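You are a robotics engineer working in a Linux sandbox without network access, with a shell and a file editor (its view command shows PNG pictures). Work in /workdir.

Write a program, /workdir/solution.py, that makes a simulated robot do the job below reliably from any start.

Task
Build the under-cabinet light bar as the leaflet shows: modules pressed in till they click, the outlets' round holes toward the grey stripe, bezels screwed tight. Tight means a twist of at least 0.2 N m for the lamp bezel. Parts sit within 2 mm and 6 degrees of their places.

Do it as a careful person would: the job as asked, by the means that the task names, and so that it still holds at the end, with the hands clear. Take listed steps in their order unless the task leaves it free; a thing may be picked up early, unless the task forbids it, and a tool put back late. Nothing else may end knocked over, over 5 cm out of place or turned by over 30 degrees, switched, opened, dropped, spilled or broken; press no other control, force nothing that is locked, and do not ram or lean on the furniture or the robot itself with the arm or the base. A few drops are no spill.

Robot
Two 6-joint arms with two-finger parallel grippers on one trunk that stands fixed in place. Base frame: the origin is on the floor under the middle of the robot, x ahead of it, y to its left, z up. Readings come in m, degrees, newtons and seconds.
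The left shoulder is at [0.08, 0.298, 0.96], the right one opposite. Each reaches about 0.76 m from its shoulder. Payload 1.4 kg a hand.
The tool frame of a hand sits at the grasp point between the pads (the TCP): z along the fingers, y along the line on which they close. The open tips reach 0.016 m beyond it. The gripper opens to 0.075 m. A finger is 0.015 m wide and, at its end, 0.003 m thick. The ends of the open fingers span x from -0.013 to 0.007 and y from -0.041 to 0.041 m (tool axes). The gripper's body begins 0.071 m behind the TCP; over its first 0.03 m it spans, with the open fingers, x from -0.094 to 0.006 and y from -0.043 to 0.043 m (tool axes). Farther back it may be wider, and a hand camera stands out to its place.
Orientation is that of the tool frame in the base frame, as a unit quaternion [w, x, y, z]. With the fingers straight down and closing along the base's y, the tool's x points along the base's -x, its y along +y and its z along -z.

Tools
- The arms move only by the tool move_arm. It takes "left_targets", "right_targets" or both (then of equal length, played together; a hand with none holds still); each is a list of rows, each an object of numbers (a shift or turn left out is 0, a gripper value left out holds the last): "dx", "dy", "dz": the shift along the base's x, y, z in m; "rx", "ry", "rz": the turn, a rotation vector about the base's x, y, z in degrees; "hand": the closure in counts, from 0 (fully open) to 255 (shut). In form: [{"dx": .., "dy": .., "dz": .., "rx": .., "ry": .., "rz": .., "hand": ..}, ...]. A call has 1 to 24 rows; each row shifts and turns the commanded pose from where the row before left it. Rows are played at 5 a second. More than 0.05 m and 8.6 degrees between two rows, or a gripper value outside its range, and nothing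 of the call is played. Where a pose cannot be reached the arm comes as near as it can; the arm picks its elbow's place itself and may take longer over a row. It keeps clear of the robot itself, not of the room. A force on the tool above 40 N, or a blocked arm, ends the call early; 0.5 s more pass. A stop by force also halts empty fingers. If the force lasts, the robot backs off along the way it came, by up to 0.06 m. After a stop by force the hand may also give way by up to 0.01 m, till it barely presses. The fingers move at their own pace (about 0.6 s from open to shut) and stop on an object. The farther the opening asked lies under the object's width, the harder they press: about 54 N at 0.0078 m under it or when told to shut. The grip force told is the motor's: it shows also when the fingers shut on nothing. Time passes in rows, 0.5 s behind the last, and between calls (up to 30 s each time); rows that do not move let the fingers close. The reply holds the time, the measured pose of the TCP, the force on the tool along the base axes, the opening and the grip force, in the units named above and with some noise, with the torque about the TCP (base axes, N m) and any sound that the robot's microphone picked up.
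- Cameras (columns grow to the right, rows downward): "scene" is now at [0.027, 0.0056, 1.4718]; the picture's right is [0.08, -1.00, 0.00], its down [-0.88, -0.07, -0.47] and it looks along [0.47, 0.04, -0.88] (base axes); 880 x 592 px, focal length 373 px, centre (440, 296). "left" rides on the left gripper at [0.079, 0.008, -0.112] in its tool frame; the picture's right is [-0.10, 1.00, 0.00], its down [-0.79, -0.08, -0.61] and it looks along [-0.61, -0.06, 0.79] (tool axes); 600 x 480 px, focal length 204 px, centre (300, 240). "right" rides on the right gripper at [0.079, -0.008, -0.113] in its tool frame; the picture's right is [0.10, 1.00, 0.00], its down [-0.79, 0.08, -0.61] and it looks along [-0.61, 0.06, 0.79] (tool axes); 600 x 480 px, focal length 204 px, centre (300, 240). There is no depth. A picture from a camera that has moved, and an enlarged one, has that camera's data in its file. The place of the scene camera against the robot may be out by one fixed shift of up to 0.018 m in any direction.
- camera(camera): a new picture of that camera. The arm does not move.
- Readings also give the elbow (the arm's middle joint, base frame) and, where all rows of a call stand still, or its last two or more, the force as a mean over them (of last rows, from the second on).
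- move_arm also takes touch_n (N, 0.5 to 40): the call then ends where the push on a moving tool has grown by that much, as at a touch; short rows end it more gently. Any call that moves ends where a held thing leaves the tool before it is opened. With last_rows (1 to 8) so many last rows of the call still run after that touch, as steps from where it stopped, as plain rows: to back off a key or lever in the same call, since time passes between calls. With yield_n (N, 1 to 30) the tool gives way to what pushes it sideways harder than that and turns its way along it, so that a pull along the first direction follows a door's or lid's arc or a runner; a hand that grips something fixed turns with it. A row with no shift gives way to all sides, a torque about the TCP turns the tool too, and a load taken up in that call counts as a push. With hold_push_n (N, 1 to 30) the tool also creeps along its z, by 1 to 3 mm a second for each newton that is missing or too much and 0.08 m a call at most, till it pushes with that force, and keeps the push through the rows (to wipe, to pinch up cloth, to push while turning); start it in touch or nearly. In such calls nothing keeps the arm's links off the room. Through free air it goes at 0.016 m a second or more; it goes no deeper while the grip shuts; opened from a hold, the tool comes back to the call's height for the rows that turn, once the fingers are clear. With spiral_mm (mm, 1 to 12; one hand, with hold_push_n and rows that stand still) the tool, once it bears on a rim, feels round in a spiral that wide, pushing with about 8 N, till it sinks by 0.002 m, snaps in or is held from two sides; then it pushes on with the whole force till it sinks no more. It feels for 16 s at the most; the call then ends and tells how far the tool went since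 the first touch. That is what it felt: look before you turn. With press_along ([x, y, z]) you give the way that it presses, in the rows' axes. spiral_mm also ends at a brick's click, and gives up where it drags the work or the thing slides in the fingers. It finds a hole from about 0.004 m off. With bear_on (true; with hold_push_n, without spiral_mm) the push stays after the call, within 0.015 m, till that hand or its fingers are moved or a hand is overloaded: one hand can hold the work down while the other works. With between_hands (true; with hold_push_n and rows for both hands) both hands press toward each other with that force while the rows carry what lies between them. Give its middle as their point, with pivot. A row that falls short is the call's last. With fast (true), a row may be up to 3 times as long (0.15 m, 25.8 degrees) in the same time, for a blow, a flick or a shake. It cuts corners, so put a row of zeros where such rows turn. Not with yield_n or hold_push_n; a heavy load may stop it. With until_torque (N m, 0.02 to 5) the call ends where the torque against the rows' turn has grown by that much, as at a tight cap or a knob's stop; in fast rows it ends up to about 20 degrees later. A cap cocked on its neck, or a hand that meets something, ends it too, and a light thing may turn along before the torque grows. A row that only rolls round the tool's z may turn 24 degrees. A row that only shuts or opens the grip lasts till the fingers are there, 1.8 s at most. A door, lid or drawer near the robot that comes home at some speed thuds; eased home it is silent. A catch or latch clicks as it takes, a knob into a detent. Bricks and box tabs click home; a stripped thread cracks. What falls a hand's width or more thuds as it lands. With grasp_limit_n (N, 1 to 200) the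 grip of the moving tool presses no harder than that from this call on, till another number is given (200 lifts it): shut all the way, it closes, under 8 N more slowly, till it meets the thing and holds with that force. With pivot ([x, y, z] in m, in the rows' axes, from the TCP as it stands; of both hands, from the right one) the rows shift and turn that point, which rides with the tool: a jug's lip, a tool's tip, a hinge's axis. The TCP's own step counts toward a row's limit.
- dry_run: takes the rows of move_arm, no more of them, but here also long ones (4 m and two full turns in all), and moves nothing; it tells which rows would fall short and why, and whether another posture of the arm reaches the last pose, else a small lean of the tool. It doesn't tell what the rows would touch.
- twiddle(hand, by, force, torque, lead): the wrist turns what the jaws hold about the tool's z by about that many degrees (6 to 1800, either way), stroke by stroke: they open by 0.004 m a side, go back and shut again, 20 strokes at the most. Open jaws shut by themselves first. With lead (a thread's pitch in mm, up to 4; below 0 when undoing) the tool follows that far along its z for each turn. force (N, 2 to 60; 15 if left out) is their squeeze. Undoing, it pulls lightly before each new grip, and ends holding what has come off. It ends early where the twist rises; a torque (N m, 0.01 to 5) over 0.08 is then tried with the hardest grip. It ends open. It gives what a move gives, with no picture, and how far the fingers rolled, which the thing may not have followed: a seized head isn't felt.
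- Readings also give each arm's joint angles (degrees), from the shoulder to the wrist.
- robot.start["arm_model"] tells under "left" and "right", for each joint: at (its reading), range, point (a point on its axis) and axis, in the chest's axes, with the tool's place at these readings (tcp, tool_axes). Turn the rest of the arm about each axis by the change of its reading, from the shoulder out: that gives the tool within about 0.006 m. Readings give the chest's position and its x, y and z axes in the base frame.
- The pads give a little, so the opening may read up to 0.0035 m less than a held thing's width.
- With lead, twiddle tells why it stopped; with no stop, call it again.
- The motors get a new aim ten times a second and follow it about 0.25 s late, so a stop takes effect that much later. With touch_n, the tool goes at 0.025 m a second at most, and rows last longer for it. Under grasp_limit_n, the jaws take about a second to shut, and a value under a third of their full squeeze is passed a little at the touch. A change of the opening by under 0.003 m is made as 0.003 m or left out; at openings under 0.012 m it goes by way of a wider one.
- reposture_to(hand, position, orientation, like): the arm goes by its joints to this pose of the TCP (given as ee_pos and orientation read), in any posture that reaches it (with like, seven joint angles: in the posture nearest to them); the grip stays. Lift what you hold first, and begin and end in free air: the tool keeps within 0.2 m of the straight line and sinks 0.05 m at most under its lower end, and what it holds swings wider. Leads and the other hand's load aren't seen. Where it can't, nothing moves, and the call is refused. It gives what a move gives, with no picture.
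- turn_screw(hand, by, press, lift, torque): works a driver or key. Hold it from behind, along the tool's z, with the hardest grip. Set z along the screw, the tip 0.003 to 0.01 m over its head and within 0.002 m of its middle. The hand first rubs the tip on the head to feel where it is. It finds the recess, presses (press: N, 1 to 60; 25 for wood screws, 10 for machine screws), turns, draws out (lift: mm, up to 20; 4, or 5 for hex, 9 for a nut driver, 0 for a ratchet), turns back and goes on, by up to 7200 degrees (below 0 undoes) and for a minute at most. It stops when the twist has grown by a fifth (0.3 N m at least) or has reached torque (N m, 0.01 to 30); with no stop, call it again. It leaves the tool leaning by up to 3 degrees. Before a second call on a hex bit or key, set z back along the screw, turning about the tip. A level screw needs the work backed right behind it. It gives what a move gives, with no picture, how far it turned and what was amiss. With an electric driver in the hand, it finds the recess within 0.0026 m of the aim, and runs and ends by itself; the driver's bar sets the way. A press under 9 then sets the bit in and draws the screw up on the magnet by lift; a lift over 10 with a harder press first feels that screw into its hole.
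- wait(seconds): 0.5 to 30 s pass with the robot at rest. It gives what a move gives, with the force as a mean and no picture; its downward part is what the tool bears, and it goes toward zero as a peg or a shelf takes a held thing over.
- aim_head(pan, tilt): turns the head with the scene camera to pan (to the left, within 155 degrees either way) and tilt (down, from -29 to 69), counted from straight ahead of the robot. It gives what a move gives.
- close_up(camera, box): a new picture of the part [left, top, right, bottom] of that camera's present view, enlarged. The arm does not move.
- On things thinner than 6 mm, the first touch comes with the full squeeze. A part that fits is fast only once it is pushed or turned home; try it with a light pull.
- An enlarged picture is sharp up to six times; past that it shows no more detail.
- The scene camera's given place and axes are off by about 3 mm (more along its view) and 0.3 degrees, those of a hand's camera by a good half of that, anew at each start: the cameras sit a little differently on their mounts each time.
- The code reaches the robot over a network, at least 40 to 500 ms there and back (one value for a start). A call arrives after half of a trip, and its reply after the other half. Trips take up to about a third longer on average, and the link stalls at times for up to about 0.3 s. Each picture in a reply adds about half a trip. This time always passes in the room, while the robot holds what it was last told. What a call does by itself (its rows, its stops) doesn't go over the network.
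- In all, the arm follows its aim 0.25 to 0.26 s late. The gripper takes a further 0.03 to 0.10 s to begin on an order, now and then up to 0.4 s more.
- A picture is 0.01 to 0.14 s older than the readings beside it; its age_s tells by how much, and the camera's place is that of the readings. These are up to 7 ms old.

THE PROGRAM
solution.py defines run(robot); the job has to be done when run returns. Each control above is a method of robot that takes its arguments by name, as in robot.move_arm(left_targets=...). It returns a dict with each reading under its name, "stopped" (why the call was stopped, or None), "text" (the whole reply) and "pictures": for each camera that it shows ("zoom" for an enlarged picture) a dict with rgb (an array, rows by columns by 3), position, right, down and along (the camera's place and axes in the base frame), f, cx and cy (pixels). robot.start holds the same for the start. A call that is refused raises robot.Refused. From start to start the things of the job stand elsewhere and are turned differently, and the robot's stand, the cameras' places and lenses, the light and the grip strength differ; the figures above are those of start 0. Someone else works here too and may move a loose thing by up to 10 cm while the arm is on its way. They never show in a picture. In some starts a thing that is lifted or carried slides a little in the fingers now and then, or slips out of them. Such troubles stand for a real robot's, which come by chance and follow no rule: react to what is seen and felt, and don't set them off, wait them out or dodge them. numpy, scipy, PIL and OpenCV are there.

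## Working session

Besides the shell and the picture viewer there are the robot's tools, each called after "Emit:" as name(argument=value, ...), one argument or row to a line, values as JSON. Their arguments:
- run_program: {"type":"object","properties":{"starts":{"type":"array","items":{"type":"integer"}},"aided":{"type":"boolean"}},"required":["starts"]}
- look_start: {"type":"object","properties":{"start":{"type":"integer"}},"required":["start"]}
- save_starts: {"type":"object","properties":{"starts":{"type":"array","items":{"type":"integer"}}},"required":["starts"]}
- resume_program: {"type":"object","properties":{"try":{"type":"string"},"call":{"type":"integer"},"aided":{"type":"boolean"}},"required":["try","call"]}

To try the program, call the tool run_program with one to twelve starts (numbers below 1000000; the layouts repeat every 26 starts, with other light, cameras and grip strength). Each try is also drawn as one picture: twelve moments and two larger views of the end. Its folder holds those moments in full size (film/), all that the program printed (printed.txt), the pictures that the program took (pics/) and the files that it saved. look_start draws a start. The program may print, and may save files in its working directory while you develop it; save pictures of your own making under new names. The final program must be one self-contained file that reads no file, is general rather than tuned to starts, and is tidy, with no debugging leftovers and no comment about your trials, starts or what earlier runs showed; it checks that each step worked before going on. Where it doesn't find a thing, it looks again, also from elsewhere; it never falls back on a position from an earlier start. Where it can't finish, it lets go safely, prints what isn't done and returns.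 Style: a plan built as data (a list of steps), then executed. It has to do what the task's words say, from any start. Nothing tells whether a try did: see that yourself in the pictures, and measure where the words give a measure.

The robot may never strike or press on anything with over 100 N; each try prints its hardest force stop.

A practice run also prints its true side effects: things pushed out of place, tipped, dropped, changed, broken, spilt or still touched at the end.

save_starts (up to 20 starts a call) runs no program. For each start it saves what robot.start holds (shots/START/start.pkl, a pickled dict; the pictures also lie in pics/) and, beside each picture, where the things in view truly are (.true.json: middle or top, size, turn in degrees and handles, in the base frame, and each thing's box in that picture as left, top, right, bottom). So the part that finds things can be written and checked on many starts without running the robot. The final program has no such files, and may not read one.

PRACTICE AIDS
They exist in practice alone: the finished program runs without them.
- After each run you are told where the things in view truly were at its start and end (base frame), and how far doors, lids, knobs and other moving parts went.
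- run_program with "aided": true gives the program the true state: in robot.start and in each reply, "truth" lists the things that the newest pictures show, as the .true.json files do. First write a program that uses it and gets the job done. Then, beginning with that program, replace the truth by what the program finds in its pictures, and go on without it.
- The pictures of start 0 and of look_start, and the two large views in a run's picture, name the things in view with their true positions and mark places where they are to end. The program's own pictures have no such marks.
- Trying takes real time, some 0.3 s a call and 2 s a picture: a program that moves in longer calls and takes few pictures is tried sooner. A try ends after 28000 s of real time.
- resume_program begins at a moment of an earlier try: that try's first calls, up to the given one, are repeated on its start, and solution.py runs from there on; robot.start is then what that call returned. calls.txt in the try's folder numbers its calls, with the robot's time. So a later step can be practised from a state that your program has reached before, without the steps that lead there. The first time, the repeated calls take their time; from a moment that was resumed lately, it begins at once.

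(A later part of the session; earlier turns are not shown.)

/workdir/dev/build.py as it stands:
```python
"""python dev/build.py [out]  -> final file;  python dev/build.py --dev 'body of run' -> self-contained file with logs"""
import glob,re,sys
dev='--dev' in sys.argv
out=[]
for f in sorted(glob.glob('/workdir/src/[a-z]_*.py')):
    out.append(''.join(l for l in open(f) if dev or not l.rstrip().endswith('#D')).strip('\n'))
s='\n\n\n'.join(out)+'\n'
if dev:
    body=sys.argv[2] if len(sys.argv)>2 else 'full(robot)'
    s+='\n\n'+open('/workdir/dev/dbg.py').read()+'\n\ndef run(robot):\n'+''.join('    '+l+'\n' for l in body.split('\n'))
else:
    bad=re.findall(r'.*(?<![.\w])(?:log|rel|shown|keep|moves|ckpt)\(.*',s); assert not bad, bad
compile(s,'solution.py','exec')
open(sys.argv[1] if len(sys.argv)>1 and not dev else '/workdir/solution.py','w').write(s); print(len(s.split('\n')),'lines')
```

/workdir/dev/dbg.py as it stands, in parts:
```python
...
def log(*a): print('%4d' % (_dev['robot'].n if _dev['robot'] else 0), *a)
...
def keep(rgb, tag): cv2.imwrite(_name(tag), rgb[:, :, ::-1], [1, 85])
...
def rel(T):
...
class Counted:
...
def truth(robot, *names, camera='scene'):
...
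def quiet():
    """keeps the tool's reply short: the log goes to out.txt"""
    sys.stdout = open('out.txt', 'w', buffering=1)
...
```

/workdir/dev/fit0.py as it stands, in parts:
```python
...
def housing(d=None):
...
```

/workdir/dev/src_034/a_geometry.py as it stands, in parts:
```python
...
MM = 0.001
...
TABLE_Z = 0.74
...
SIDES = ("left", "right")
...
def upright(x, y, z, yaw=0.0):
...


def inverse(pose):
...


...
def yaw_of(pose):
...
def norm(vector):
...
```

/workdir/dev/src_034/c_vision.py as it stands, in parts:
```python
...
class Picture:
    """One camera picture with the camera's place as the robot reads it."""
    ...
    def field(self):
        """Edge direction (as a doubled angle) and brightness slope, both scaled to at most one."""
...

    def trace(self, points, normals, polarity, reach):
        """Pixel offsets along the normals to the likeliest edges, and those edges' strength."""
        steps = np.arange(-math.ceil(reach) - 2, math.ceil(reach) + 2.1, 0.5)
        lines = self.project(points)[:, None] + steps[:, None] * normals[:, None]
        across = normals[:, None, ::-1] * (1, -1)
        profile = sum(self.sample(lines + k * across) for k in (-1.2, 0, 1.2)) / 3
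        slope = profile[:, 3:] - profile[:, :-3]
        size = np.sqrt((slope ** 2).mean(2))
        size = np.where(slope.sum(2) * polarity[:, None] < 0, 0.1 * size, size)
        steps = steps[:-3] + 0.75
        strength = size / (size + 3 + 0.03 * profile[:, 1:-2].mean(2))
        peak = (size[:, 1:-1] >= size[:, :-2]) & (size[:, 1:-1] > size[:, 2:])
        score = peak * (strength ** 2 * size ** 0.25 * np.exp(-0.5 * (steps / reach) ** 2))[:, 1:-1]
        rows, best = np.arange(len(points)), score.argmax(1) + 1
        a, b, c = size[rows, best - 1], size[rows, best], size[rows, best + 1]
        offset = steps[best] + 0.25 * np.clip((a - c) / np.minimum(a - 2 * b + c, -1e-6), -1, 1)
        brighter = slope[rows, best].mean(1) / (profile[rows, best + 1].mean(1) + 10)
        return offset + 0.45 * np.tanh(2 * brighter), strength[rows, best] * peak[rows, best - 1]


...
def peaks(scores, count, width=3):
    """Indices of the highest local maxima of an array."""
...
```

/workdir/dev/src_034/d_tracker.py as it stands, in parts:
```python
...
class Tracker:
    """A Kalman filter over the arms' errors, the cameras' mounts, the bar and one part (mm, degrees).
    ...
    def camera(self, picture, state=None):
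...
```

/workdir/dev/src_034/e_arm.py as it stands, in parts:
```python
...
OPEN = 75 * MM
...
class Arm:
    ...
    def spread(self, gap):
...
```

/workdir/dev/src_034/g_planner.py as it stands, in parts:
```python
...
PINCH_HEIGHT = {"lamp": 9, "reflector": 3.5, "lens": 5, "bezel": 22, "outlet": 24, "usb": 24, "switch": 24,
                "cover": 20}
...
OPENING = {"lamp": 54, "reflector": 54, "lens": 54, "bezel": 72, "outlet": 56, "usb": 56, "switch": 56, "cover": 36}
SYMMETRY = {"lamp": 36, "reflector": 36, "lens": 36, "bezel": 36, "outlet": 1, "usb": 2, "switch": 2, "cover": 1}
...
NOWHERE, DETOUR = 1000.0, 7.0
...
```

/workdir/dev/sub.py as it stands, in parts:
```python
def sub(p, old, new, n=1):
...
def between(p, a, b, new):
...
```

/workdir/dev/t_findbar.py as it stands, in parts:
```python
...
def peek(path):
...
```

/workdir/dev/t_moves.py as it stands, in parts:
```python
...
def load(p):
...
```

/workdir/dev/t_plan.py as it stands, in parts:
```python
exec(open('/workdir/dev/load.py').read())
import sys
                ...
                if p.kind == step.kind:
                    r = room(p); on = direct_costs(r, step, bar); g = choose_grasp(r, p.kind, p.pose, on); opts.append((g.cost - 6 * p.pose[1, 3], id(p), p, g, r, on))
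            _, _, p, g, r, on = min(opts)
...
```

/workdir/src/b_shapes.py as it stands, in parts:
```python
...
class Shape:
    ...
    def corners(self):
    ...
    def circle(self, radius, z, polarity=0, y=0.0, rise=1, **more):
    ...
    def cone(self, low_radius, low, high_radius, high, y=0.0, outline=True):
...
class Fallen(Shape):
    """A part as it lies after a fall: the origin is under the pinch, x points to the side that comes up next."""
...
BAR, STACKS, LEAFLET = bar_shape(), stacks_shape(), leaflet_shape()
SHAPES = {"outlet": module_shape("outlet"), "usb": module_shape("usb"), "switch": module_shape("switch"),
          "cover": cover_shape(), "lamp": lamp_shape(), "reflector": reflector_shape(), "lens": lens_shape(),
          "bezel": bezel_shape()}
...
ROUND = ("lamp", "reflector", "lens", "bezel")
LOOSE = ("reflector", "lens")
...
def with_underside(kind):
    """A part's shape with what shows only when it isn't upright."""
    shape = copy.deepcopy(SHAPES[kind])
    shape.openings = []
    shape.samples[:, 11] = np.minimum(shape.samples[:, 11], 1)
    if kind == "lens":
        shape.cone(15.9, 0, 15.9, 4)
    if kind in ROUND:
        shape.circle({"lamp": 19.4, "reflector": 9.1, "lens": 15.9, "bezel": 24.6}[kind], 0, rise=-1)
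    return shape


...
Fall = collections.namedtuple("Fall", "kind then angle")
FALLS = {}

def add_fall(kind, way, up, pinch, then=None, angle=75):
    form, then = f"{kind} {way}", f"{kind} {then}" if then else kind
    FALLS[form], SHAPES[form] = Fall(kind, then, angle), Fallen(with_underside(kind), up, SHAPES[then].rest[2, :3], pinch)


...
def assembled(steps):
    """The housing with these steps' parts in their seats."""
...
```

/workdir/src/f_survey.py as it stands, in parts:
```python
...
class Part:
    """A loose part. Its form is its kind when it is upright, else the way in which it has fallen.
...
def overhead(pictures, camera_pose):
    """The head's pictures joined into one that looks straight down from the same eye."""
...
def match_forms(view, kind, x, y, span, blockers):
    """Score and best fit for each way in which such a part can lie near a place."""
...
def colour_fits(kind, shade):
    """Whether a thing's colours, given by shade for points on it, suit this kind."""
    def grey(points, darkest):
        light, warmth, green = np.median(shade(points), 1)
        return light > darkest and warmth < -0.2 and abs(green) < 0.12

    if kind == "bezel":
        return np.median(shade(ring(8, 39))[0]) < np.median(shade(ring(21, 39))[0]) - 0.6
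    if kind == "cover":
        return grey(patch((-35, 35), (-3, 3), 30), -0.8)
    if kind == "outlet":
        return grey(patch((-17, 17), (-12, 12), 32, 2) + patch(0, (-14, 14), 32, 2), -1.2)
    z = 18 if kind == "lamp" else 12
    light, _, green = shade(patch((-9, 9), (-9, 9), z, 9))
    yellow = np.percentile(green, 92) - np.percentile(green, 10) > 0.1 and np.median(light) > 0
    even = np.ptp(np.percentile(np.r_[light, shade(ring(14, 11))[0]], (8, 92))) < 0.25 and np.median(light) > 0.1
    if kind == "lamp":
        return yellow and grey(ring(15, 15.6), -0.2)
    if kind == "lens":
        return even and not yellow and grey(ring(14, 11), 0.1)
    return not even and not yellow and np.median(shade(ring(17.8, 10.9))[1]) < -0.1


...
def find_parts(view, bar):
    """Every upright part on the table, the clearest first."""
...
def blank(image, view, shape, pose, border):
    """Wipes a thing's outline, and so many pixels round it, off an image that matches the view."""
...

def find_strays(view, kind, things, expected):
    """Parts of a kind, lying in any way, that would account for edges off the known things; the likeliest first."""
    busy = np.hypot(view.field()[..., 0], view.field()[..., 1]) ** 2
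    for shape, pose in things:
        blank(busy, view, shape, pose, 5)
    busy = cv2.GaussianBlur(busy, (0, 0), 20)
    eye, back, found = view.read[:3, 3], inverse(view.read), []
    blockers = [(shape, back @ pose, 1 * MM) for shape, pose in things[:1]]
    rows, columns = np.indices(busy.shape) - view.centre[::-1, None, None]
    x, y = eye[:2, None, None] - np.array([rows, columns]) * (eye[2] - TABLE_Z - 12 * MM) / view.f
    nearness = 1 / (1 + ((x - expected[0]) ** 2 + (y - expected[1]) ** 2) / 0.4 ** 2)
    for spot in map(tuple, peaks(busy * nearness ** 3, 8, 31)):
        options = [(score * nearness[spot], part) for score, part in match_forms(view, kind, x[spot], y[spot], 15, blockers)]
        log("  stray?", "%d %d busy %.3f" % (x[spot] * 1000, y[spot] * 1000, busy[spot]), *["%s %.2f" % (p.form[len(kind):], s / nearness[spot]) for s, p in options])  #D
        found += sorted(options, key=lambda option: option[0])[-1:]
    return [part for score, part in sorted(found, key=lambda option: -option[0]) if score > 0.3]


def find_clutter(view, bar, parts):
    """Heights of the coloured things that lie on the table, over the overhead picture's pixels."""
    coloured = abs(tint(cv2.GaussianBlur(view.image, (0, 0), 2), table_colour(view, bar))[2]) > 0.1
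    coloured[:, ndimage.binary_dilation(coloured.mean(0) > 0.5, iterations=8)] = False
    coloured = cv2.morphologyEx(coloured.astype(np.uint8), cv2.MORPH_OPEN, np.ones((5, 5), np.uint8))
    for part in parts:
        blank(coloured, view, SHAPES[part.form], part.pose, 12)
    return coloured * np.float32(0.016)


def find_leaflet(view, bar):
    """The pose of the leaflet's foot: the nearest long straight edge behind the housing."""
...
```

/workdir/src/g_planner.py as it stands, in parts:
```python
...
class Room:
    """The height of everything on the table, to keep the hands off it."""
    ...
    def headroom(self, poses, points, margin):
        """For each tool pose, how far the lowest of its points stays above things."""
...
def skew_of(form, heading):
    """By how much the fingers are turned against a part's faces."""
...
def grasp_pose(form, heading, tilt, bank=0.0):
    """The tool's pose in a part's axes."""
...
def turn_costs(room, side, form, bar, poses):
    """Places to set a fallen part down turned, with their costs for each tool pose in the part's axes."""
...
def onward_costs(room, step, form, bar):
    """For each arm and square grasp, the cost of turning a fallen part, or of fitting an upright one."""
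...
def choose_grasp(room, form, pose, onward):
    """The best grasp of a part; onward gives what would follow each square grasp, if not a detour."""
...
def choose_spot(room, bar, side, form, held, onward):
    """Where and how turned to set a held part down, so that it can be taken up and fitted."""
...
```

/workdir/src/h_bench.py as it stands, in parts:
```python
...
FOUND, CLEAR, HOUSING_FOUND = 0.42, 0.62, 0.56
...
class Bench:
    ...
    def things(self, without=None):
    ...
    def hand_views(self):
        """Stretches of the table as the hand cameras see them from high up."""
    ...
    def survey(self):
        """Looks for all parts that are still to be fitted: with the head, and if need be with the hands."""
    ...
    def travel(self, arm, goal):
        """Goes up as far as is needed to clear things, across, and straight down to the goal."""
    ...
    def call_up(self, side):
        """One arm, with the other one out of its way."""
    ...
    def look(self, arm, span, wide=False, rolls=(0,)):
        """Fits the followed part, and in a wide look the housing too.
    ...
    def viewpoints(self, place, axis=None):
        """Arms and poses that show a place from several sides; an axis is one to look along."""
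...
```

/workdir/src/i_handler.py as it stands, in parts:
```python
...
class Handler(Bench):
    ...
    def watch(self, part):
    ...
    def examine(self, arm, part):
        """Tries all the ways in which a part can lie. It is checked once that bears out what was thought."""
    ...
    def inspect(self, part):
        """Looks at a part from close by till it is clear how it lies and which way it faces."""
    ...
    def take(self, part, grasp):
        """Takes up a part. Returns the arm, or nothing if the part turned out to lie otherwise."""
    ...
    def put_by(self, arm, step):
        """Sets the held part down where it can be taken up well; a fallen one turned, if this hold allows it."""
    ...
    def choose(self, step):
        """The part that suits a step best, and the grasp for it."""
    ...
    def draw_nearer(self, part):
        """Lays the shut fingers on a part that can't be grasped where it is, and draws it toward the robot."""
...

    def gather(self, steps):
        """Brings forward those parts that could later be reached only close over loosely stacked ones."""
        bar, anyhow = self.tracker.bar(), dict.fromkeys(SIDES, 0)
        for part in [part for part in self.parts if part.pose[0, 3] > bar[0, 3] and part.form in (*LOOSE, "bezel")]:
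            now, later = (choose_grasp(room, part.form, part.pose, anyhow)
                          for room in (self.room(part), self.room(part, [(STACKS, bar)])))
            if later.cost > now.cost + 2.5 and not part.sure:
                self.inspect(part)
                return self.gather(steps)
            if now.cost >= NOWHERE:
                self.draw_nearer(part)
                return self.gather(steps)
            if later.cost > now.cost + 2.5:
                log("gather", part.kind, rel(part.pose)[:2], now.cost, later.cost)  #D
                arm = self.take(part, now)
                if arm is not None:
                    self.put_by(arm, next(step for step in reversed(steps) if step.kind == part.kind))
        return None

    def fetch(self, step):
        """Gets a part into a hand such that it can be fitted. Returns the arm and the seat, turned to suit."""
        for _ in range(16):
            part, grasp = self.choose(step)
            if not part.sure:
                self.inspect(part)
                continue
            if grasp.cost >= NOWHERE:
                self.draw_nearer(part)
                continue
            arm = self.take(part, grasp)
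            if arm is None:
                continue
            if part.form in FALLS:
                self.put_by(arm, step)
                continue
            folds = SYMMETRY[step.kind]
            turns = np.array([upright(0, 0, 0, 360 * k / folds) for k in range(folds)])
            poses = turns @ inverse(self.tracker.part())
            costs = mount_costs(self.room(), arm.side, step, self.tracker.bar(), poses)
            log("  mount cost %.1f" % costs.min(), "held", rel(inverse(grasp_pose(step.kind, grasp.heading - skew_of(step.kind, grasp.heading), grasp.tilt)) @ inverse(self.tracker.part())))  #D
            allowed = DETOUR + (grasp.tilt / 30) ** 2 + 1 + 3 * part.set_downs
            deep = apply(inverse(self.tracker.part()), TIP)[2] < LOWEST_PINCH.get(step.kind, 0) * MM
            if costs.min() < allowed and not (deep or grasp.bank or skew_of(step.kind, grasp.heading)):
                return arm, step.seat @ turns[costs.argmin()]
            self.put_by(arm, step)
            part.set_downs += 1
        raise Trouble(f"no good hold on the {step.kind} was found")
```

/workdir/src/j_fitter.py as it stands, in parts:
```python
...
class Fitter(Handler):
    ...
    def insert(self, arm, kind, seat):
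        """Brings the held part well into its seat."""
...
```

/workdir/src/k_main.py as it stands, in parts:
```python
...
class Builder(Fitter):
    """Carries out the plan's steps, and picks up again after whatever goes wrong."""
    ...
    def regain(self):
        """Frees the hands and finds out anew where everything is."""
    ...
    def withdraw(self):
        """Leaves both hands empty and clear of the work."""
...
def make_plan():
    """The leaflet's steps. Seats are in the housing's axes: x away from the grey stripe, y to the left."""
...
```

```bash
cd /workdir && cat > /tmp/e2.py <<'EOF'
import sys; sys.path.insert(0,'/workdir/dev')
from sub import sub, between
between('i_handler.py', '    def gather(self', '            folds = SYMMETRY', '''    def go_for(self, part, grasp):
        """Does what comes next to get a part into a hand. Returns the arm once it holds the part."""
        if not part.sure:
            return self.inspect(part)
        return self.draw_nearer(part) if grasp.cost >= NOWHERE else self.take(part, grasp)

    def hemmed_in(self):
        """The parts that could later be reached only close over loosely stacked ones, with grasps for now."""
        bar, anyhow = self.tracker.bar(), dict.fromkeys(SIDES, 0)
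        for part in self.parts:
            if part.pose[0, 3] > bar[0, 3] and part.form in (*LOOSE, "bezel"):
                now, later = (choose_grasp(room, part.form, part.pose, anyhow)
                              for room in (self.room(part), self.room(part, [(STACKS, bar)])))
                if now.cost >= NOWHERE or later.cost > now.cost + 2.5:
                    log("gather", part.kind, rel(part.pose)[:2], now.cost, later.cost)  #D
                    yield part, now

    def gather(self, steps):
        """Brings the hemmed-in parts before the housing."""
        for _ in range(12):
            part, grasp = next(self.hemmed_in(), (None, None))
            if part is None:
                return
            if arm := self.go_for(part, grasp):
                self.put_by(arm, next(step for step in reversed(steps) if step.kind == part.kind))

    def fetch(self, step):
        """Gets a part into a hand such that it can be fitted. Returns the arm and the seat, turned to suit."""
        for _ in range(16):
            part, grasp = self.choose(step)
            arm = self.go_for(part, grasp)
            if arm is None:
                continue
            if part.form in FALLS:
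                self.put_by(arm, step)
                continue
''')
sub('b_shapes.py', '''    if kind in ROUND:
        shape.circle({''', '''    if kind == "bezel":
        shape.cone(28, 37.3, 26.3, 39, outline=False)
    if kind in ROUND:
        shape.circle({''')
EOF
python /tmp/e2.py; sed -i 's/direct_costs(r, step, bar)/onward_costs(r, step, p.form, bar)/' dev/t_plan.py
cat > dev/t_turn.py <<'EOF'
exec(open('/workdir/dev/load.py').read())
import sys
PLAN = make_plan()
rooms = pickle.load(open('/workdir/dev/rooms.pkl', 'rb')); rng = np.random.default_rng(int(sys.argv[1]))
forms=[f for f in FALLS if FALLS[f].kind not in ('usb','switch')]
for form in forms[int(sys.argv[2])::4]:
  for trial in range(5):
    bar, P, cl, leaf = rooms[rng.integers(len(rooms))]
    t = time.time(); cl = cl.astype(np.float32); parts = [Part(k, p) for k, p in P]; kind=FALLS[form].kind
    k=[i for i,s in enumerate(PLAN) if s.kind==kind][0]; step=PLAN[k]
    for s in PLAN[:k]: parts.remove(next(p for p in parts if p.kind==s.kind))
    built=assembled(PLAN[:k]); c=[p for p in parts if p.kind==kind]; p=c[rng.integers(len(c))]
    r=Room(cl, [(built, bar), (LEAFLET, leaf)] + [(SHAPES[o.form], o.pose) for o in parts if o is not p])
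    even = kind in ROUND and abs(SHAPES[form].rest[2, 2]) > 0.99
    for _ in range(50):
        pose=upright(*(p.pose[:2,3]+rng.normal(0,0.02,2)),TABLE_Z,180 if even else rng.uniform(0,360))
        if r.headroom(pose[None],SHAPES[form].corners,2)[0]>-1e-3: break
    f=form; msg=[]
    for hop in range(6):
        if f not in FALLS: break
        on=onward_costs(r,step,f,bar); g=choose_grasp(r,f,pose,on)
        if g.cost>=NOWHERE: msg.append('FAIL(%d,%d)'%tuple(pose[:2,3]*1000)); break
        sk=skew_of(f,g.heading); gp=grasp_pose(f,g.heading-sk,g.tilt)
        costs,places=turn_costs(r,g.side,f,bar,gp[None])
        tag='%s h%d t%d b%d c%.0f'%(g.side[0].upper(),g.heading,g.tilt,g.bank,g.cost)
        if costs.min()<NOWHERE:
            pl=places[costs.argmin()]; then=FALLS[f].then; q=pl@SHAPES[f].rest@inverse(SHAPES[then].rest)
            msg.append(tag+' T%.0f'%costs.min()); pose=upright(*q[:2,3],TABLE_Z,yaw_of(q)); f=then
        else:
            c,pose=choose_spot(r,bar,g.side,f,inverse(gp),on); msg.append(tag+' move%.0f'%c)
            if pose is None: break
    print(form, '%.0fs' % (time.time() - t), ' | '.join(msg), flush=True)
EOF
nproc; for i in 0 1 2 3; do OMP_NUM_THREADS=1 python dev/t_turn.py 1 $i > /tmp/tt$i.txt 2>&1 & done; wait; cat /tmp/tt?.txt
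```

```text
2
outlet on its side 1s R h0 t-22 b0 c1 T0
outlet on its side 1s L h180 t34 b0 c1 T1
outlet on its side 1s R h180 t46 b0 c0 T0
outlet on its side 2s R h210 t42 b0 c30 T0
outlet on its side 1s L h187 t51 b6 c28 T0
lamp upside down 5s L h202 t24 b6 c25 move0 | R h0 t-34 b0 c0 T0 | L h0 t-24 b0 c1 T0
lamp upside down 2s R h180 t0 b0 c21 move0 | L h0 t-36 b0 c0 T0 | R h0 t-24 b0 c1 T0
lamp upside down 1s L h180 t44 b0 c0 T0 | L h0 t-34 b0 c0 T0
lamp upside down 1s L h180 t42 b0 c0 T0 | L h180 t36 b0 c1 T0
lamp upside down 2s L h180 t0 b0 c21 move0 | R h0 t-32 b0 c0 T0 | L h0 t-34 b0 c1 T0
lens upside down 1s R h180 t44 b0 c0 T0 | L h180 t48 b0 c0 T0
lens upside down 1s R h180 t46 b0 c0 T0 | L h180 t48 b0 c0 T0
lens upside down 1s R h180 t44 b0 c0 T0 | L h180 t48 b0 c0 T0
lens upside down 2s R h180 t48 b0 c0 T0 | L h180 t4 b0 c21 move0 | R h0 t-38 b0 c0 T0
lens upside down 2s R h180 t48 b0 c2 T0 | R h0 t-24 b0 c1 T0
cover on end 1s L h0 t-42 b0 c0 T0
cover on end 0s R h0 t-30 b0 c0 T0
cover on end 0s L h0 t-26 b0 c1 T0
cover on end 0s L h180 t58 b0 c1 T0
cover on end 1s L h0 t16 b0 c21 move0 | R h0 t-46 b0 c0 T0
cover upside down 1s R h180 t30 b0 c1 T0 | R h0 t-48 b0 c0 T0
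cover upside down 1s R h0 t-36 b0 c1 T0 | L h0 t-48 b0 c0 T0
cover upside down 1s R h180 t42 b0 c10 T0 | R h0 t-44 b0 c0 T0
cover upside down 1s L h180 t28 b0 c2 T0 | L h0 t-48 b0 c0 T0
cover upside down 1s R h202 t36 b6 c28 T0 | L h180 t60 b0 c0 T0
outlet on end 1s R h0 t-22 b0 c1 T0
outlet on end 1s L h180 t36 b0 c1 T1
outlet on end 1s R h180 t48 b0 c0 T0
outlet on end 2s R h210 t42 b0 c29 T0
outlet on end 1s L h187 t51 b6 c27 T0
reflector on its side 1s L h0 t8 b0 c21 move0 | L h0 t-24 b0 c0 T0
reflector on its side 3s L h330 t36 b0 c25 move0 | R h0 t-32 b0 c0 T0
reflector on its side 1s R h0 t-18 b0 c8 T5
reflector on its side 1s R h0 t-18 b0 c6 T5
reflector on its side 1s L h180 t38 b0 c1 T0
bezel on its side 4s L h0 t18 b9 c26 move0 | R h0 t-38 b0 c0 T0
bezel on its side 2s L h7 t54 b3 c28 move0 | R h0 t-28 b0 c0 T0
bezel on its side 1s FAIL(693,-14)
bezel on its side 1s L h180 t32 b0 c4 T1
bezel on its side 1s R h172 t57 b-15 c40 T0
cover on its other end 1s L h0 t-42 b0 c1 T0
cover on its other end 1s R h0 t-34 b0 c4 T0
cover on its other end 1s L h0 t-26 b0 c1 T0
cover on its other end 2s R h0 t0 b0 c21 move0 | R h0 t-26 b0 c0 T0
cover on its other end 1s L h0 t-26 b0 c0 T0
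outlet upside down 2s R h0 t-22 b0 c1 T0 | L h0 t-34 b0 c1 T0
outlet upside down 2s L h180 t34 b0 c1 T1 | L h0 t-22 b0 c1 T0
outlet upside down 2s R h180 t44 b0 c0 T0 | R h180 t-2 b0 c21 move0 | R h180 t48 b0 c0 T0
outlet upside down 1s R h210 t42 b0 c31 T0 | R h0 t-22 b0 c1 T0
outlet upside down 1s L h217 t39 b3 c31 T0 | R h180 t34 b0 c1 T1
reflector upside down 2s L h180 t48 b0 c0 T0 | R h180 t0 b0 c21 move0 | R h180 t50 b0 c0 T0
reflector upside down 4s L h142 t33 b0 c27 move0 | R h0 t-32 b0 c0 T0 | L h180 t34 b0 c3 T1
reflector upside down 2s L h180 t44 b0 c0 T0 | L h0 t-34 b0 c1 T0
reflector upside down 1s L h180 t44 b0 c1 T0 | L h0 t-34 b0 c0 T0
reflector upside down 2s L h180 t44 b0 c0 T0 | L h0 t-34 b0 c0 T0
bezel upside down 6s L h180 t44 b0 c5 T0 | R h180 t54 b0 c0 T0
bezel upside down 2s L h180 t40 b0 c1 T0 | L h0 t-38 b0 c0 T0
bezel upside down 1s L h180 t40 b0 c1 T1 | L h0 t-20 b0 c1 T0
bezel upside down 1s L h180 t50 b0 c0 T0 | L h0 t-28 b0 c1 T0
bezel upside down 1s L h180 t32 b0 c9 T4 | L h0 t-20 b0 c2 T0
cover on its back 1s L h0 t-36 b0 c0 T0 | R h0 t-26 b0 c1 T0
cover on its back 1s FAIL(686,-212)
cover on its back 1s L h0 t-4 b0 c21 move0 | L h0 t-24 b0 c0 T0 | R h0 t-20 b0 c6 T4
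cover on its back 1s L h0 t-24 b0 c4 T0 | R h0 t-20 b0 c6 T4
cover on its back 0s FAIL(736,-292)
lamp on its side 1s L h0 t-24 b0 c0 T0
lamp on its side 1s L h180 t36 b0 c1 T1
lamp on its side 1s L h180 t42 b0 c1 T0
lamp on its side 0s L h180 t48 b0 c0 T0
lamp on its side 0s L h180 t36 b0 c1 T0
lens on its side 1s R h0 t0 b0 c21 move0 | L h0 t-38 b0 c0 T0
lens on its side 5s R h195 t24 b3 c24 move0 | L h0 t-28 b0 c0 T0
lens on its side 1s R h180 t48 b0 c0 T0
lens on its side 1s FAIL(809,-344)
lens on its side 0s R h180 t50 b0 c0 T0
lamp leaning 1s L h0 t-34 b0 c0 T0 | R h0 t-22 b0 c1 T0
lamp leaning 1s L h0 t-18 b0 c0 T0 | R h0 t-40 b0 c0 T0
lamp leaning 2s L h180 t24 b0 c6 T1 | L h180 t28 b0 c10 T5
lamp leaning 2s L h0 t-14 b0 c0 T0 | L h0 t0 b0 c21 move0 | R h0 t-24 b0 c0 T0
lamp leaning 2s L h180 t44 b0 c0 T0 | R h180 t0 b0 c21 move0 | R h180 t50 b0 c0 T0
cover on its face 2s L h0 t-4 b0 c21 move0 | L h0 t-24 b0 c0 T0 | R h180 t60 b0 c0 T0
cover on its face 1s L h0 t-24 b0 c4 T0 | R h180 t60 b0 c0 T0
cover on its face 1s FAIL(736,-292)
cover on its face 1s R h0 t-24 b0 c1 T0 | R h0 t-44 b0 c1 T0
cover on its face 1s L h0 t-28 b0 c0 T0 | R h180 t0 b0 c21 move0 | R h180 t60 b0 c0 T0
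```

```bash
cd /workdir && sed -i 's/def add_fall(kind, way, up, pinch, then=None, angle=75):/def add_fall(kind, way, up, pinch, then=None, angle=78):/' src/b_shapes.py && cat > dev/topple.py <<'EOF'
def topple(c, part, then, pinch, angle):
    global ONE_WAY
    kind = part.kind; name = '%s dev%d' % (kind, len(FALLS)); rest = SHAPES[part.form].rest
    FALLS[name] = Fall('dev', then, angle); SHAPES[name] = Fallen(with_underside(kind), rest[2, :3], SHAPES[then].rest[2, :3], pinch)
    PINCH_HEIGHT[name] = SHAPES[name].pinch / MM - 9; OPENING[name] = min(72, np.ptp(SHAPES[name].corners[:, 1]) / MM + 20); ONE_WAY += (name,)
    pose = part.pose @ rest @ inverse(SHAPES[name].rest)
    part.pose = upright(*pose[:2, 3], TABLE_Z, 180 if part.form in ROUND else yaw_of(pose)); part.form = name; part.checked = True; part.belief = 1
    log('TOPPLE', name, then); once(c, part)
def once(c, part):
    step = next(s for s in c.plan if s.kind == part.kind); name = part.form
    for _ in range(5):
        if part.form != name: break
        room = c.room(part); grasp = choose_grasp(room, part.form, part.pose, onward_costs(room, step, part.form, c.tracker.bar())); log('GRASP', part.form, grasp)
        arm = c.go_for(part, grasp)
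        if arm: c.put_by(arm, step)
def study(c, part, views, head):
    log('STUDY', part.form, rel(part.pose))
    if head:
        parts, clutter = list(c.parts), c.clutter; c.parts.remove(part); c.mishaps.append(part.pose); hv = c.hand_views; c.hand_views = lambda: iter(())
        c.survey(); del c.hand_views; c.mishaps.clear(); c.parts, c.clutter = parts, clutter
    truth(c.robot, {'usb': 'USB'}.get(part.kind, part.kind))
    for side, pose in itertools.islice(c.viewpoints(part.pose), views):
        arm = c.call_up(side); arm.spread(OPEN); c.travel(arm, pose)
        form, pose = part.form, part.pose; c.examine(arm, part); log('VERDICT', form, '->', part.form, rel(part.pose))
        other = part.form, part.pose; part.form, part.pose = form, pose; c.watch(part)
        if c.look(arm, 14, wide=True, rolls=(0,) if form in ROUND else (-6, -3, 0, 3, 6))[1] >= FOUND: part.pose = c.tracker.part()
        else: part.form, part.pose = other
    part.checked, part.belief = True, 1
def experiment(robot, series, handviews=False):
    quiet(); c = Builder(Counted(robot), make_plan())
    try:
        c.regain()
        for kind, stages in series:
            try:
                part = min((p for p in c.parts if p.form == kind and not p.set_downs), key=lambda p: norm(p.pose[:2, 3] - (0.38, 0))); part.set_downs = 1
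                if not part.sure: c.inspect(part)
                for then, pinch, angle in stages:
                    topple(c, part, kind + ' ' + then, pinch, angle); study(c, part, 3, True)
                for _ in range(3):
                    if part.form in FALLS: once(c, part); study(c, part, 2, False)
            except Trouble as t:
                print('TROUBLE', t); c.mishaps.append(c.arm.pose()); c.regain()
        if handviews:
            for view in c.hand_views():
                keep(view.rgb, 'survey'); log('hand view', *['%s(%d,%d)' % (p.form, *p.pose[:2, 3] * 1000) for p in find_parts(view, c.tracker.bar())])
        c.withdraw()
    except BaseException:
        print(traceback.format_exc())
def which(): return int(os.getcwd().split('start')[-1])
EOF
cat > /tmp/body.txt <<'EOF'
exec(open('/workdir/dev/topple.py').read(), globals())
END = ('on end', (24, 0, 17), 90)
experiment(robot, {26: [('cover', [END, ('on its back', (24, 0, 15), 84)]), ('cover', [END, ('upside down', (24, 0, 13), 82)])],
    28: [('outlet', [('on its side', (0, 0, 21), 80), ('upside down', (0, 0, 19), 86)]), ('usb', [('on end', (0, 0, 21), 79)]), ('switch', [('on its side', (0, 0, 21), 80)])],
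    29: [('lamp', [('on its side', (0, 0, 14), 90), ('upside down', (0, 0, 4), 82)]), ('bezel', [('on its side', (0, 0, 24), 88), ('upside down', (0, 0, 18), 80)])],
    33: [('reflector', [('on its side', (0, 0, 13), 90), ('upside down', (0, 0, 0), 78)]), ('lens', [('on its side', (0, 0, 13), 93), ('upside down', (0, 0, 0), 78)])]}[which()], which() in (28, 29))
EOF
python dev/build.py --dev "$(cat /tmp/body.txt)" && cat > /tmp/t1.py <<'EOF'
exec(open('/workdir/dev/t_findbar.py').read().split("for d in sorted")[0])
d='/workdir/runs/034_start11'
scene=sorted(f for f in glob.glob(d+'/pics/*scene.json') if not os.path.basename(f).startswith('000'))[0]
data=json.load(open(scene)); data['rgb']=np.zeros((10,10,3),np.uint8); whole=Picture('scene',data)
st=peek(d+'/ck_t1.pkl'); tr=Tracker(); tr.__dict__.update(st['tracker'])
view=overhead([],tr.camera(whole)); view=Picture('map',dict(rgb=cv2.imread(d+'/fits/0168_survey.jpg')[:,:,::-1],f=view.f,cx=view.centre[0],cy=view.centre[1],position=view.read[:3,3],right=view.read[:3,0],down=view.read[:3,1],along=view.read[:3,2]))
found=find_parts(view,tr.bar()); print([(p.form,rel(p.pose)[:2]) for p in found])
t=time.time()
s=find_strays(view,'outlet',[(assembled(make_plan()[:2]),tr.bar()),(LEAFLET,find_leaflet(view,tr.bar()))]+[(SHAPES[p.form],p.pose) for p in found],(0.42,-0.03))
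print(time.time()-t,[(p.form,rel(p.pose)) for p in s])
EOF
python /tmp/t1.py; ls runs/034_start11/*.pkl
```

```text
2690 lines
[('lens', array([ 267.5, -169.8])), ('bezel', array([ 539.8, -340.1])), ('lens', array([ 615.6, -306.5])), ('lamp', array([249.6, 219.6])), ('lamp', array([425.1,  27.5])), ('lamp', array([385.3, 127.6])), ('lens', array([ 628.3, -188.1])), ('bezel', array([282.9, 125.3])), ('bezel', array([565.8, 257. ])), ('reflector', array([ 438. , -116.7])), ('reflector', array([ 363.3, -217.7])), ('outlet', array([639.1,  37.6])), ('usb', array([ 706.1, -396.7])), ('switch', array([ 367. , -362.6])), ('reflector', array([317.8,  38.8]))]
   0   stray? 372 -51 busy 0.251  0.33  on its side 0.57  on end 0.45  upside down 0.33
   0   stray? 462 -16 busy 0.160  0.11  on its side 0.10  on end 0.08  upside down 0.03
   0   stray? 462 -78 busy 0.141  0.16  on its side 0.15  on end 0.15  upside down 0.09
   0   stray? 460 -137 busy 0.157  0.21  on its side 0.25  on end 0.30  upside down 0.27
   0   stray? 462 -205 busy 0.177  0.00  on its side 0.13  on end 0.07  upside down 0.03
   0   stray? 409 -103 busy 0.090  0.34  on its side 0.42  on end 0.47  upside down 0.39
   0   stray? 396 36 busy 0.084  0.36  on its side 0.29  on end 0.34  upside down 0.32
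   0   stray? 602 33 busy 0.119  0.26  on its side 0.21  on end 0.20  upside down 0.21
16.006571531295776 [('outlet on its side', array([388.3, -46.9, 740. ,   0. ,   0. ,  41. ])), ('outlet on end', array([ 428. , -115.4,  740. ,    0. ,    0. ,  -24.5])), ('outlet', array([413.2,  28.6, 740. ,   0. ,   0. , 163. ]))]
runs/034_start11/ck_0.pkl
runs/034_start11/ck_1.pkl
runs/034_start11/ck_2.pkl
runs/034_start11/ck_t1.pkl
runs/034_start11/ck_t2.pkl
runs/034_start11/ck_t3.pkl
runs/034_start11/ck_t4.pkl
runs/034_start11/ck_t5.pkl
runs/034_start11/ck_t6.pkl
runs/034_start11/ck_t7.pkl
runs/034_start11/ck_t8.pkl
runs/034_start11/ck_t9.pkl
runs/034_start11/moves.pkl
```

```bash
cd /workdir && cat > /tmp/e3.py <<'EOF'
import sys; sys.path.insert(0,'/workdir/dev')
from sub import sub, between
between('f_survey.py', 'def find_strays(', 'def find_clutter', '''def find_strays(view, kind, things, expected):
    """Parts of a kind, lying in any way, that would account for edges off the known things; the likeliest first."""
    free = np.ones(view.rgb.shape[:2], np.float32)
    for shape, pose in things:
        blank(free, view, shape, pose, 14 if np.ptp(shape.corners) > 0.2 else 4)
    view, eye, found = view.masked(free), view.read[:3, 3], []
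    busy = cv2.GaussianBlur((view.field()[..., :2] ** 2).sum(2), (0, 0), 20)
    blockers = [(shape, inverse(view.read) @ pose, 1 * MM) for shape, pose in things[:1]]
    pixels = np.indices(busy.shape) - view.centre[::-1, None, None]
    x, y = eye[:2, None, None] - pixels * (eye[2] - TABLE_Z - 12 * MM) / view.f
    nearness = 1 / (1 + ((x - expected[0]) ** 2 + (y - expected[1]) ** 2) / 0.4 ** 2)
    for spot in map(tuple, peaks(busy * nearness ** 3, 5, 31)):
        options = list(match_forms(view, kind, x[spot], y[spot], 15, blockers))
        log("  stray?", "%d %d busy %.3f" % (x[spot] * 1000, y[spot] * 1000, busy[spot]), *["%s %.2f" % (p.form[len(kind):], s) for s, p in options])  #D
        score, part = max(options, key=lambda option: option[0], default=(0, None))
        found.append((score * nearness[spot], part))
    return [part for score, part in sorted(found, key=lambda option: -option[0]) if score > 0.3]


''')
sub('c_vision.py', '''    def trace(self''', '''    def masked(self, mask):
        """This picture with no edges where the mask is 0."""
        other = copy.copy(self)
        other._field = self.field() * mask[..., None]
        return other

    def trace(self''')
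EOF
python /tmp/e3.py && python /tmp/t1.py && python dev/build.py --dev "$(cat /tmp/body.txt)"
```

```text
[('lens', array([ 267.5, -169.8])), ('bezel', array([ 539.8, -340.1])), ('lens', array([ 615.6, -306.5])), ('lamp', array([249.6, 219.6])), ('lamp', array([425.1,  27.5])), ('lamp', array([385.3, 127.6])), ('lens', array([ 628.3, -188.1])), ('bezel', array([282.9, 125.3])), ('bezel', array([565.8, 257. ])), ('reflector', array([ 438. , -116.7])), ('reflector', array([ 363.3, -217.7])), ('outlet', array([639.1,  37.6])), ('usb', array([ 706.1, -396.7])), ('switch', array([ 367. , -362.6])), ('reflector', array([317.8,  38.8]))]
   0   stray? 372 -51 busy 0.251  0.33  on its side 0.57  on end 0.45  upside down 0.33
   0   stray? 457 -134 busy 0.142  0.10  on its side 0.13  on end 0.14  upside down 0.12
   0   stray? 458 -18 busy 0.110  0.06  on its side 0.07  on end 0.04  upside down 0.03
   0   stray? 458 -90 busy 0.110  0.10  on its side 0.07  on end 0.09  upside down 0.04
   0   stray? 410 -102 busy 0.097  0.24  on its side 0.18  on end 0.17  upside down 0.13
10.04637885093689 [('outlet on its side', array([388.3, -46.9, 740. ,   0. ,   0. ,  41. ]))]
2697 lines
```

Emit:
run_program(
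  starts=[26,28,29,33],
  aided=true,
)

```text
start 26: the program ran to its end; ended at 1231 s after 507 calls; force stops 0; side effects: none; picture: runs/035_start26/film.png
truly, at the start (base frame, m): reflector middle [0.64, 0.439, 0.746], turned 83.0 degrees; frosted lens middle [0.233, -0.004, 0.746], turned -53.0 degrees; reflector middle [0.545, 0.397, 0.746], turned 177.0 degrees; frosted lens middle [0.401, 0.008, 0.746], turned 61.0 degrees; reflector middle [0.423, -0.074, 0.746], turned 30.0 degrees; frosted lens middle [0.473, -0.243, 0.746], turned -138.0 degrees; end cover middle [0.666, -0.216, 0.755], turned 18.0 degrees; end cover middle [0.319, 0.384, 0.755], turned -103.0 degrees; lamp module middle [0.428, 0.439, 0.75], turned 69.0 degrees; lamp bezel middle [0.645, 0.313, 0.759], turned -62.0 degrees; lamp module middle [0.445, 0.112, 0.75], turned 93.0 degrees; lamp bezel middle [0.359, 0.244, 0.759], turned 144.0 degrees; lamp module middle [0.641, 0.231, 0.75], turned 41.0 degrees; lamp bezel middle [0.645, 0.058, 0.759], turned -21.0 degrees; outlet module middle [0.569, -0.187, 0.756], turned -15.0 degrees; outlet module middle [0.433, -0.147, 0.756], turned -127.0 degrees
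truly, at the end (base frame, m): reflector middle [0.64, 0.439, 0.746], turned 83.0 degrees; frosted lens middle [0.233, -0.004, 0.746], turned -53.0 degrees; reflector middle [0.545, 0.397, 0.746], turned 177.0 degrees; frosted lens middle [0.401, 0.008, 0.746], turned 61.0 degrees; reflector middle [0.423, -0.074, 0.746], turned 30.0 degrees; frosted lens middle [0.473, -0.243, 0.746], turned -138.0 degrees; end cover middle [0.324, 0.104, 0.755], turned -30.0 degrees; end cover middle [0.305, -0.105, 0.755], turned -151.0 degrees; lamp module middle [0.428, 0.439, 0.75], turned 69.0 degrees; lamp bezel middle [0.645, 0.313, 0.759], turned -62.0 degrees; lamp module middle [0.445, 0.112, 0.75], turned 93.0 degrees; lamp bezel middle [0.359, 0.244, 0.759], turned 144.0 degrees; lamp module middle [0.641, 0.231, 0.75], turned 41.0 degrees; lamp bezel middle [0.645, 0.058, 0.759], turned -21.0 degrees; outlet module middle [0.569, -0.187, 0.756], turned -15.0 degrees; outlet module middle [0.433, -0.147, 0.756], turned -127.0 degrees

start 28: the program ran to its end; ended at 873 s after 437 calls; force stops 0; side effects: none; picture: runs/035_start28/film.png
truly, at the start (base frame, m): reflector middle [0.409, 0.112, 0.746], turned 146.0 degrees; frosted lens middle [0.334, 0.12, 0.746], turned 175.0 degrees; reflector middle [0.348, 0.378, 0.746], turned -12.0 degrees; frosted lens middle [0.689, -0.333, 0.746], turned -129.0 degrees; reflector middle [0.635, -0.1, 0.746], turned -156.0 degrees; frosted lens middle [0.526, -0.29, 0.746], turned 104.0 degrees; end cover middle [0.352, -0.299, 0.755], turned 178.0 degrees; end cover middle [0.609, 0.316, 0.755], turned -180.0 degrees; lamp module middle [0.296, 0.295, 0.75], turned -118.0 degrees;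 lamp bezel middle [0.64, 0.16, 0.759], turned 173.0 degrees; lamp module middle [0.439, 0.259, 0.75], turned -12.0 degrees; lamp bezel middle [0.302, 0.031, 0.759], turned 91.0 degrees; lamp module middle [0.479, 0.332, 0.75], turned 25.0 degrees; lamp bezel middle [0.629, 0.017, 0.759], turned -9.0 degrees; outlet module middle [0.411, -0.03, 0.756], turned -103.0 degrees; outlet module middle [0.635, -0.192, 0.756], turned 151.0 degrees
truly, at the end (base frame, m): reflector middle [0.409, 0.112, 0.746], turned 146.0 degrees; frosted lens middle [0.334, 0.12, 0.746], turned 175.0 degrees; reflector middle [0.348, 0.378, 0.746], turned -12.0 degrees; frosted lens middle [0.689, -0.333, 0.746], turned -129.0 degrees; reflector middle [0.635, -0.1, 0.746], turned -156.0 degrees; frosted lens middle [0.526, -0.29, 0.746], turned 104.0 degrees; end cover middle [0.352, -0.299, 0.755], turned 178.0 degrees; end cover middle [0.609, 0.316, 0.755], turned -180.0 degrees; lamp module middle [0.296, 0.295, 0.75], turned -118.0 degrees; lamp bezel middle [0.64, 0.16, 0.759], turned 173.0 degrees; lamp module middle [0.439, 0.259, 0.75], turned -12.0 degrees; lamp bezel middle [0.302, 0.031, 0.759], turned 91.0 degrees; lamp module middle [0.479, 0.332, 0.75], turned 25.0 degrees; lamp bezel middle [0.629, 0.017, 0.759], turned -9.0 degrees; outlet module middle [0.292, -0.07, 0.756], turned -14.0 degrees; outlet module middle [0.607, -0.24, 0.756], turned 148.0 degrees

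start 29: the program ran to its end; ended at 825 s after 468 calls; force stops 0; side effects: none; picture: runs/035_start29/film.png
truly, at the start (base frame, m): reflector middle [0.326, 0.199, 0.746], turned -28.0 degrees; frosted lens middle [0.515, -0.163, 0.746], turned -66.0 degrees; reflector middle [0.281, -0.154, 0.746], turned 102.0 degrees; frosted lens middle [0.418, -0.102, 0.746], turned -95.0 degrees; reflector middle [0.288, -0.066, 0.746], turned 165.0 degrees; frosted lens middle [0.384, -0.006, 0.746], turned -54.0 degrees; end cover middle [0.674, -0.1, 0.755], turned -44.0 degrees; end cover middle [0.427, 0.155, 0.755], turned -34.0 degrees; lamp module middle [0.357, 0.448, 0.75], turned 51.0 degrees; lamp bezel middle [0.637, 0.429, 0.759], turned 12.0 degrees; lamp module middle [0.548, 0.448, 0.75], turned -91.0 degrees; lamp bezel middle [0.394, 0.348, 0.759], turned 88.0 degrees; lamp module middle [0.406, 0.263, 0.75], turned -116.0 degrees; lamp bezel middle [0.335, 0.091, 0.759], turned -28.0 degrees; outlet module middle [0.458, -0.239, 0.756], turned -113.0 degrees; outlet module middle [0.623, 0.207, 0.756], turned 171.0 degrees
truly, at the end (base frame, m): reflector middle [0.326, 0.199, 0.746], turned -28.0 degrees; frosted lens middle [0.515, -0.163, 0.746], turned -66.0 degrees; reflector middle [0.281, -0.154, 0.746], turned 102.0 degrees; frosted lens middle [0.41, -0.16, 0.746], turned -96.0 degrees; reflector middle [0.288, -0.066, 0.746], turned 165.0 degrees; frosted lens middle [0.384, -0.006, 0.746], turned -54.0 degrees; end cover middle [0.674, -0.1, 0.755], turned -44.0 degrees; end cover middle [0.427, 0.155, 0.755], turned -34.0 degrees; lamp module middle [0.363, 0.446, 0.75], turned 50.0 degrees; lamp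 bezel middle [0.637, 0.429, 0.759], turned 12.0 degrees; lamp module middle [0.548, 0.448, 0.75], turned -91.0 degrees; lamp bezel middle [0.394, 0.348, 0.759], turned 88.0 degrees; lamp module middle [0.292, 0.36, 0.75], turned 119.0 degrees; lamp bezel middle [0.426, 0.059, 0.759], turned -62.0 degrees; outlet module middle [0.458, -0.239, 0.756], turned -113.0 degrees; outlet module middle [0.623, 0.207, 0.756], turned 171.0 degrees

start 33: the program ran to its end; ended at 462 s after 251 calls; force stops 0; side effects: none; picture: runs/035_start33/film.png
truly, at the start (base frame, m): reflector middle [0.476, 0.081, 0.746], turned 25.0 degrees; frosted lens middle [0.349, -0.135, 0.746], turned 8.0 degrees; reflector middle [0.425, -0.113, 0.746], turned 3.0 degrees; frosted lens middle [0.497, -0.157, 0.746], turned 99.0 degrees; reflector middle [0.428, 0.189, 0.746], turned 104.0 degrees; frosted lens middle [0.362, -0.262, 0.746], turned 127.0 degrees; end cover middle [0.452, -0.385, 0.755], turned 106.0 degrees; end cover middle [0.704, 0.297, 0.755], turned -39.0 degrees; lamp module middle [0.324, 0.057, 0.75], turned -15.0 degrees; lamp bezel middle [0.329, 0.22, 0.759], turned 154.0 degrees; lamp module middle [0.365, -0.021, 0.75], turned -160.0 degrees; lamp bezel middle [0.701, 0.186, 0.759], turned -90.0 degrees; lamp module middle [0.542, 0.246, 0.75], turned 14.0 degrees; lamp bezel middle [0.686, -0.021, 0.759], turned 90.0 degrees; outlet module middle [0.464, -0.043, 0.756], turned -128.0 degrees; outlet module middle [0.694, -0.31, 0.756], turned -16.0 degrees
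truly, at the end (base frame, m): frosted lens middle [0.311, -0.159, 0.746], turned 123.0 degrees; reflector middle [0.272, 0.115, 0.746], turned 13.0 degrees; frosted lens middle [0.497, -0.157, 0.746], turned 99.0 degrees; frosted lens middle [0.362, -0.262, 0.746], turned 127.0 degrees; end cover middle [0.452, -0.385, 0.755], turned 106.0 degrees; end cover middle [0.704, 0.297, 0.755], turned -39.0 degrees; lamp module middle [0.324, 0.057, 0.75], turned -15.0 degrees; lamp module middle [0.365, -0.021, 0.75], turned -160.0 degrees; lamp bezel middle [0.701, 0.186, 0.759], turned -90.0 degrees; lamp bezel middle [0.686, -0.021, 0.759], turned 90.0 degrees; outlet module middle [0.694, -0.31, 0.756], turned -16.0 degrees; charger module middle [0.685, -0.097, 0.756], turned 20.0 degrees; switch module middle [0.499, -0.303, 0.756], turned 108.0 degrees; light bar housing middle [0.575, -0.03, 0.761], turned -90.0 degrees
```

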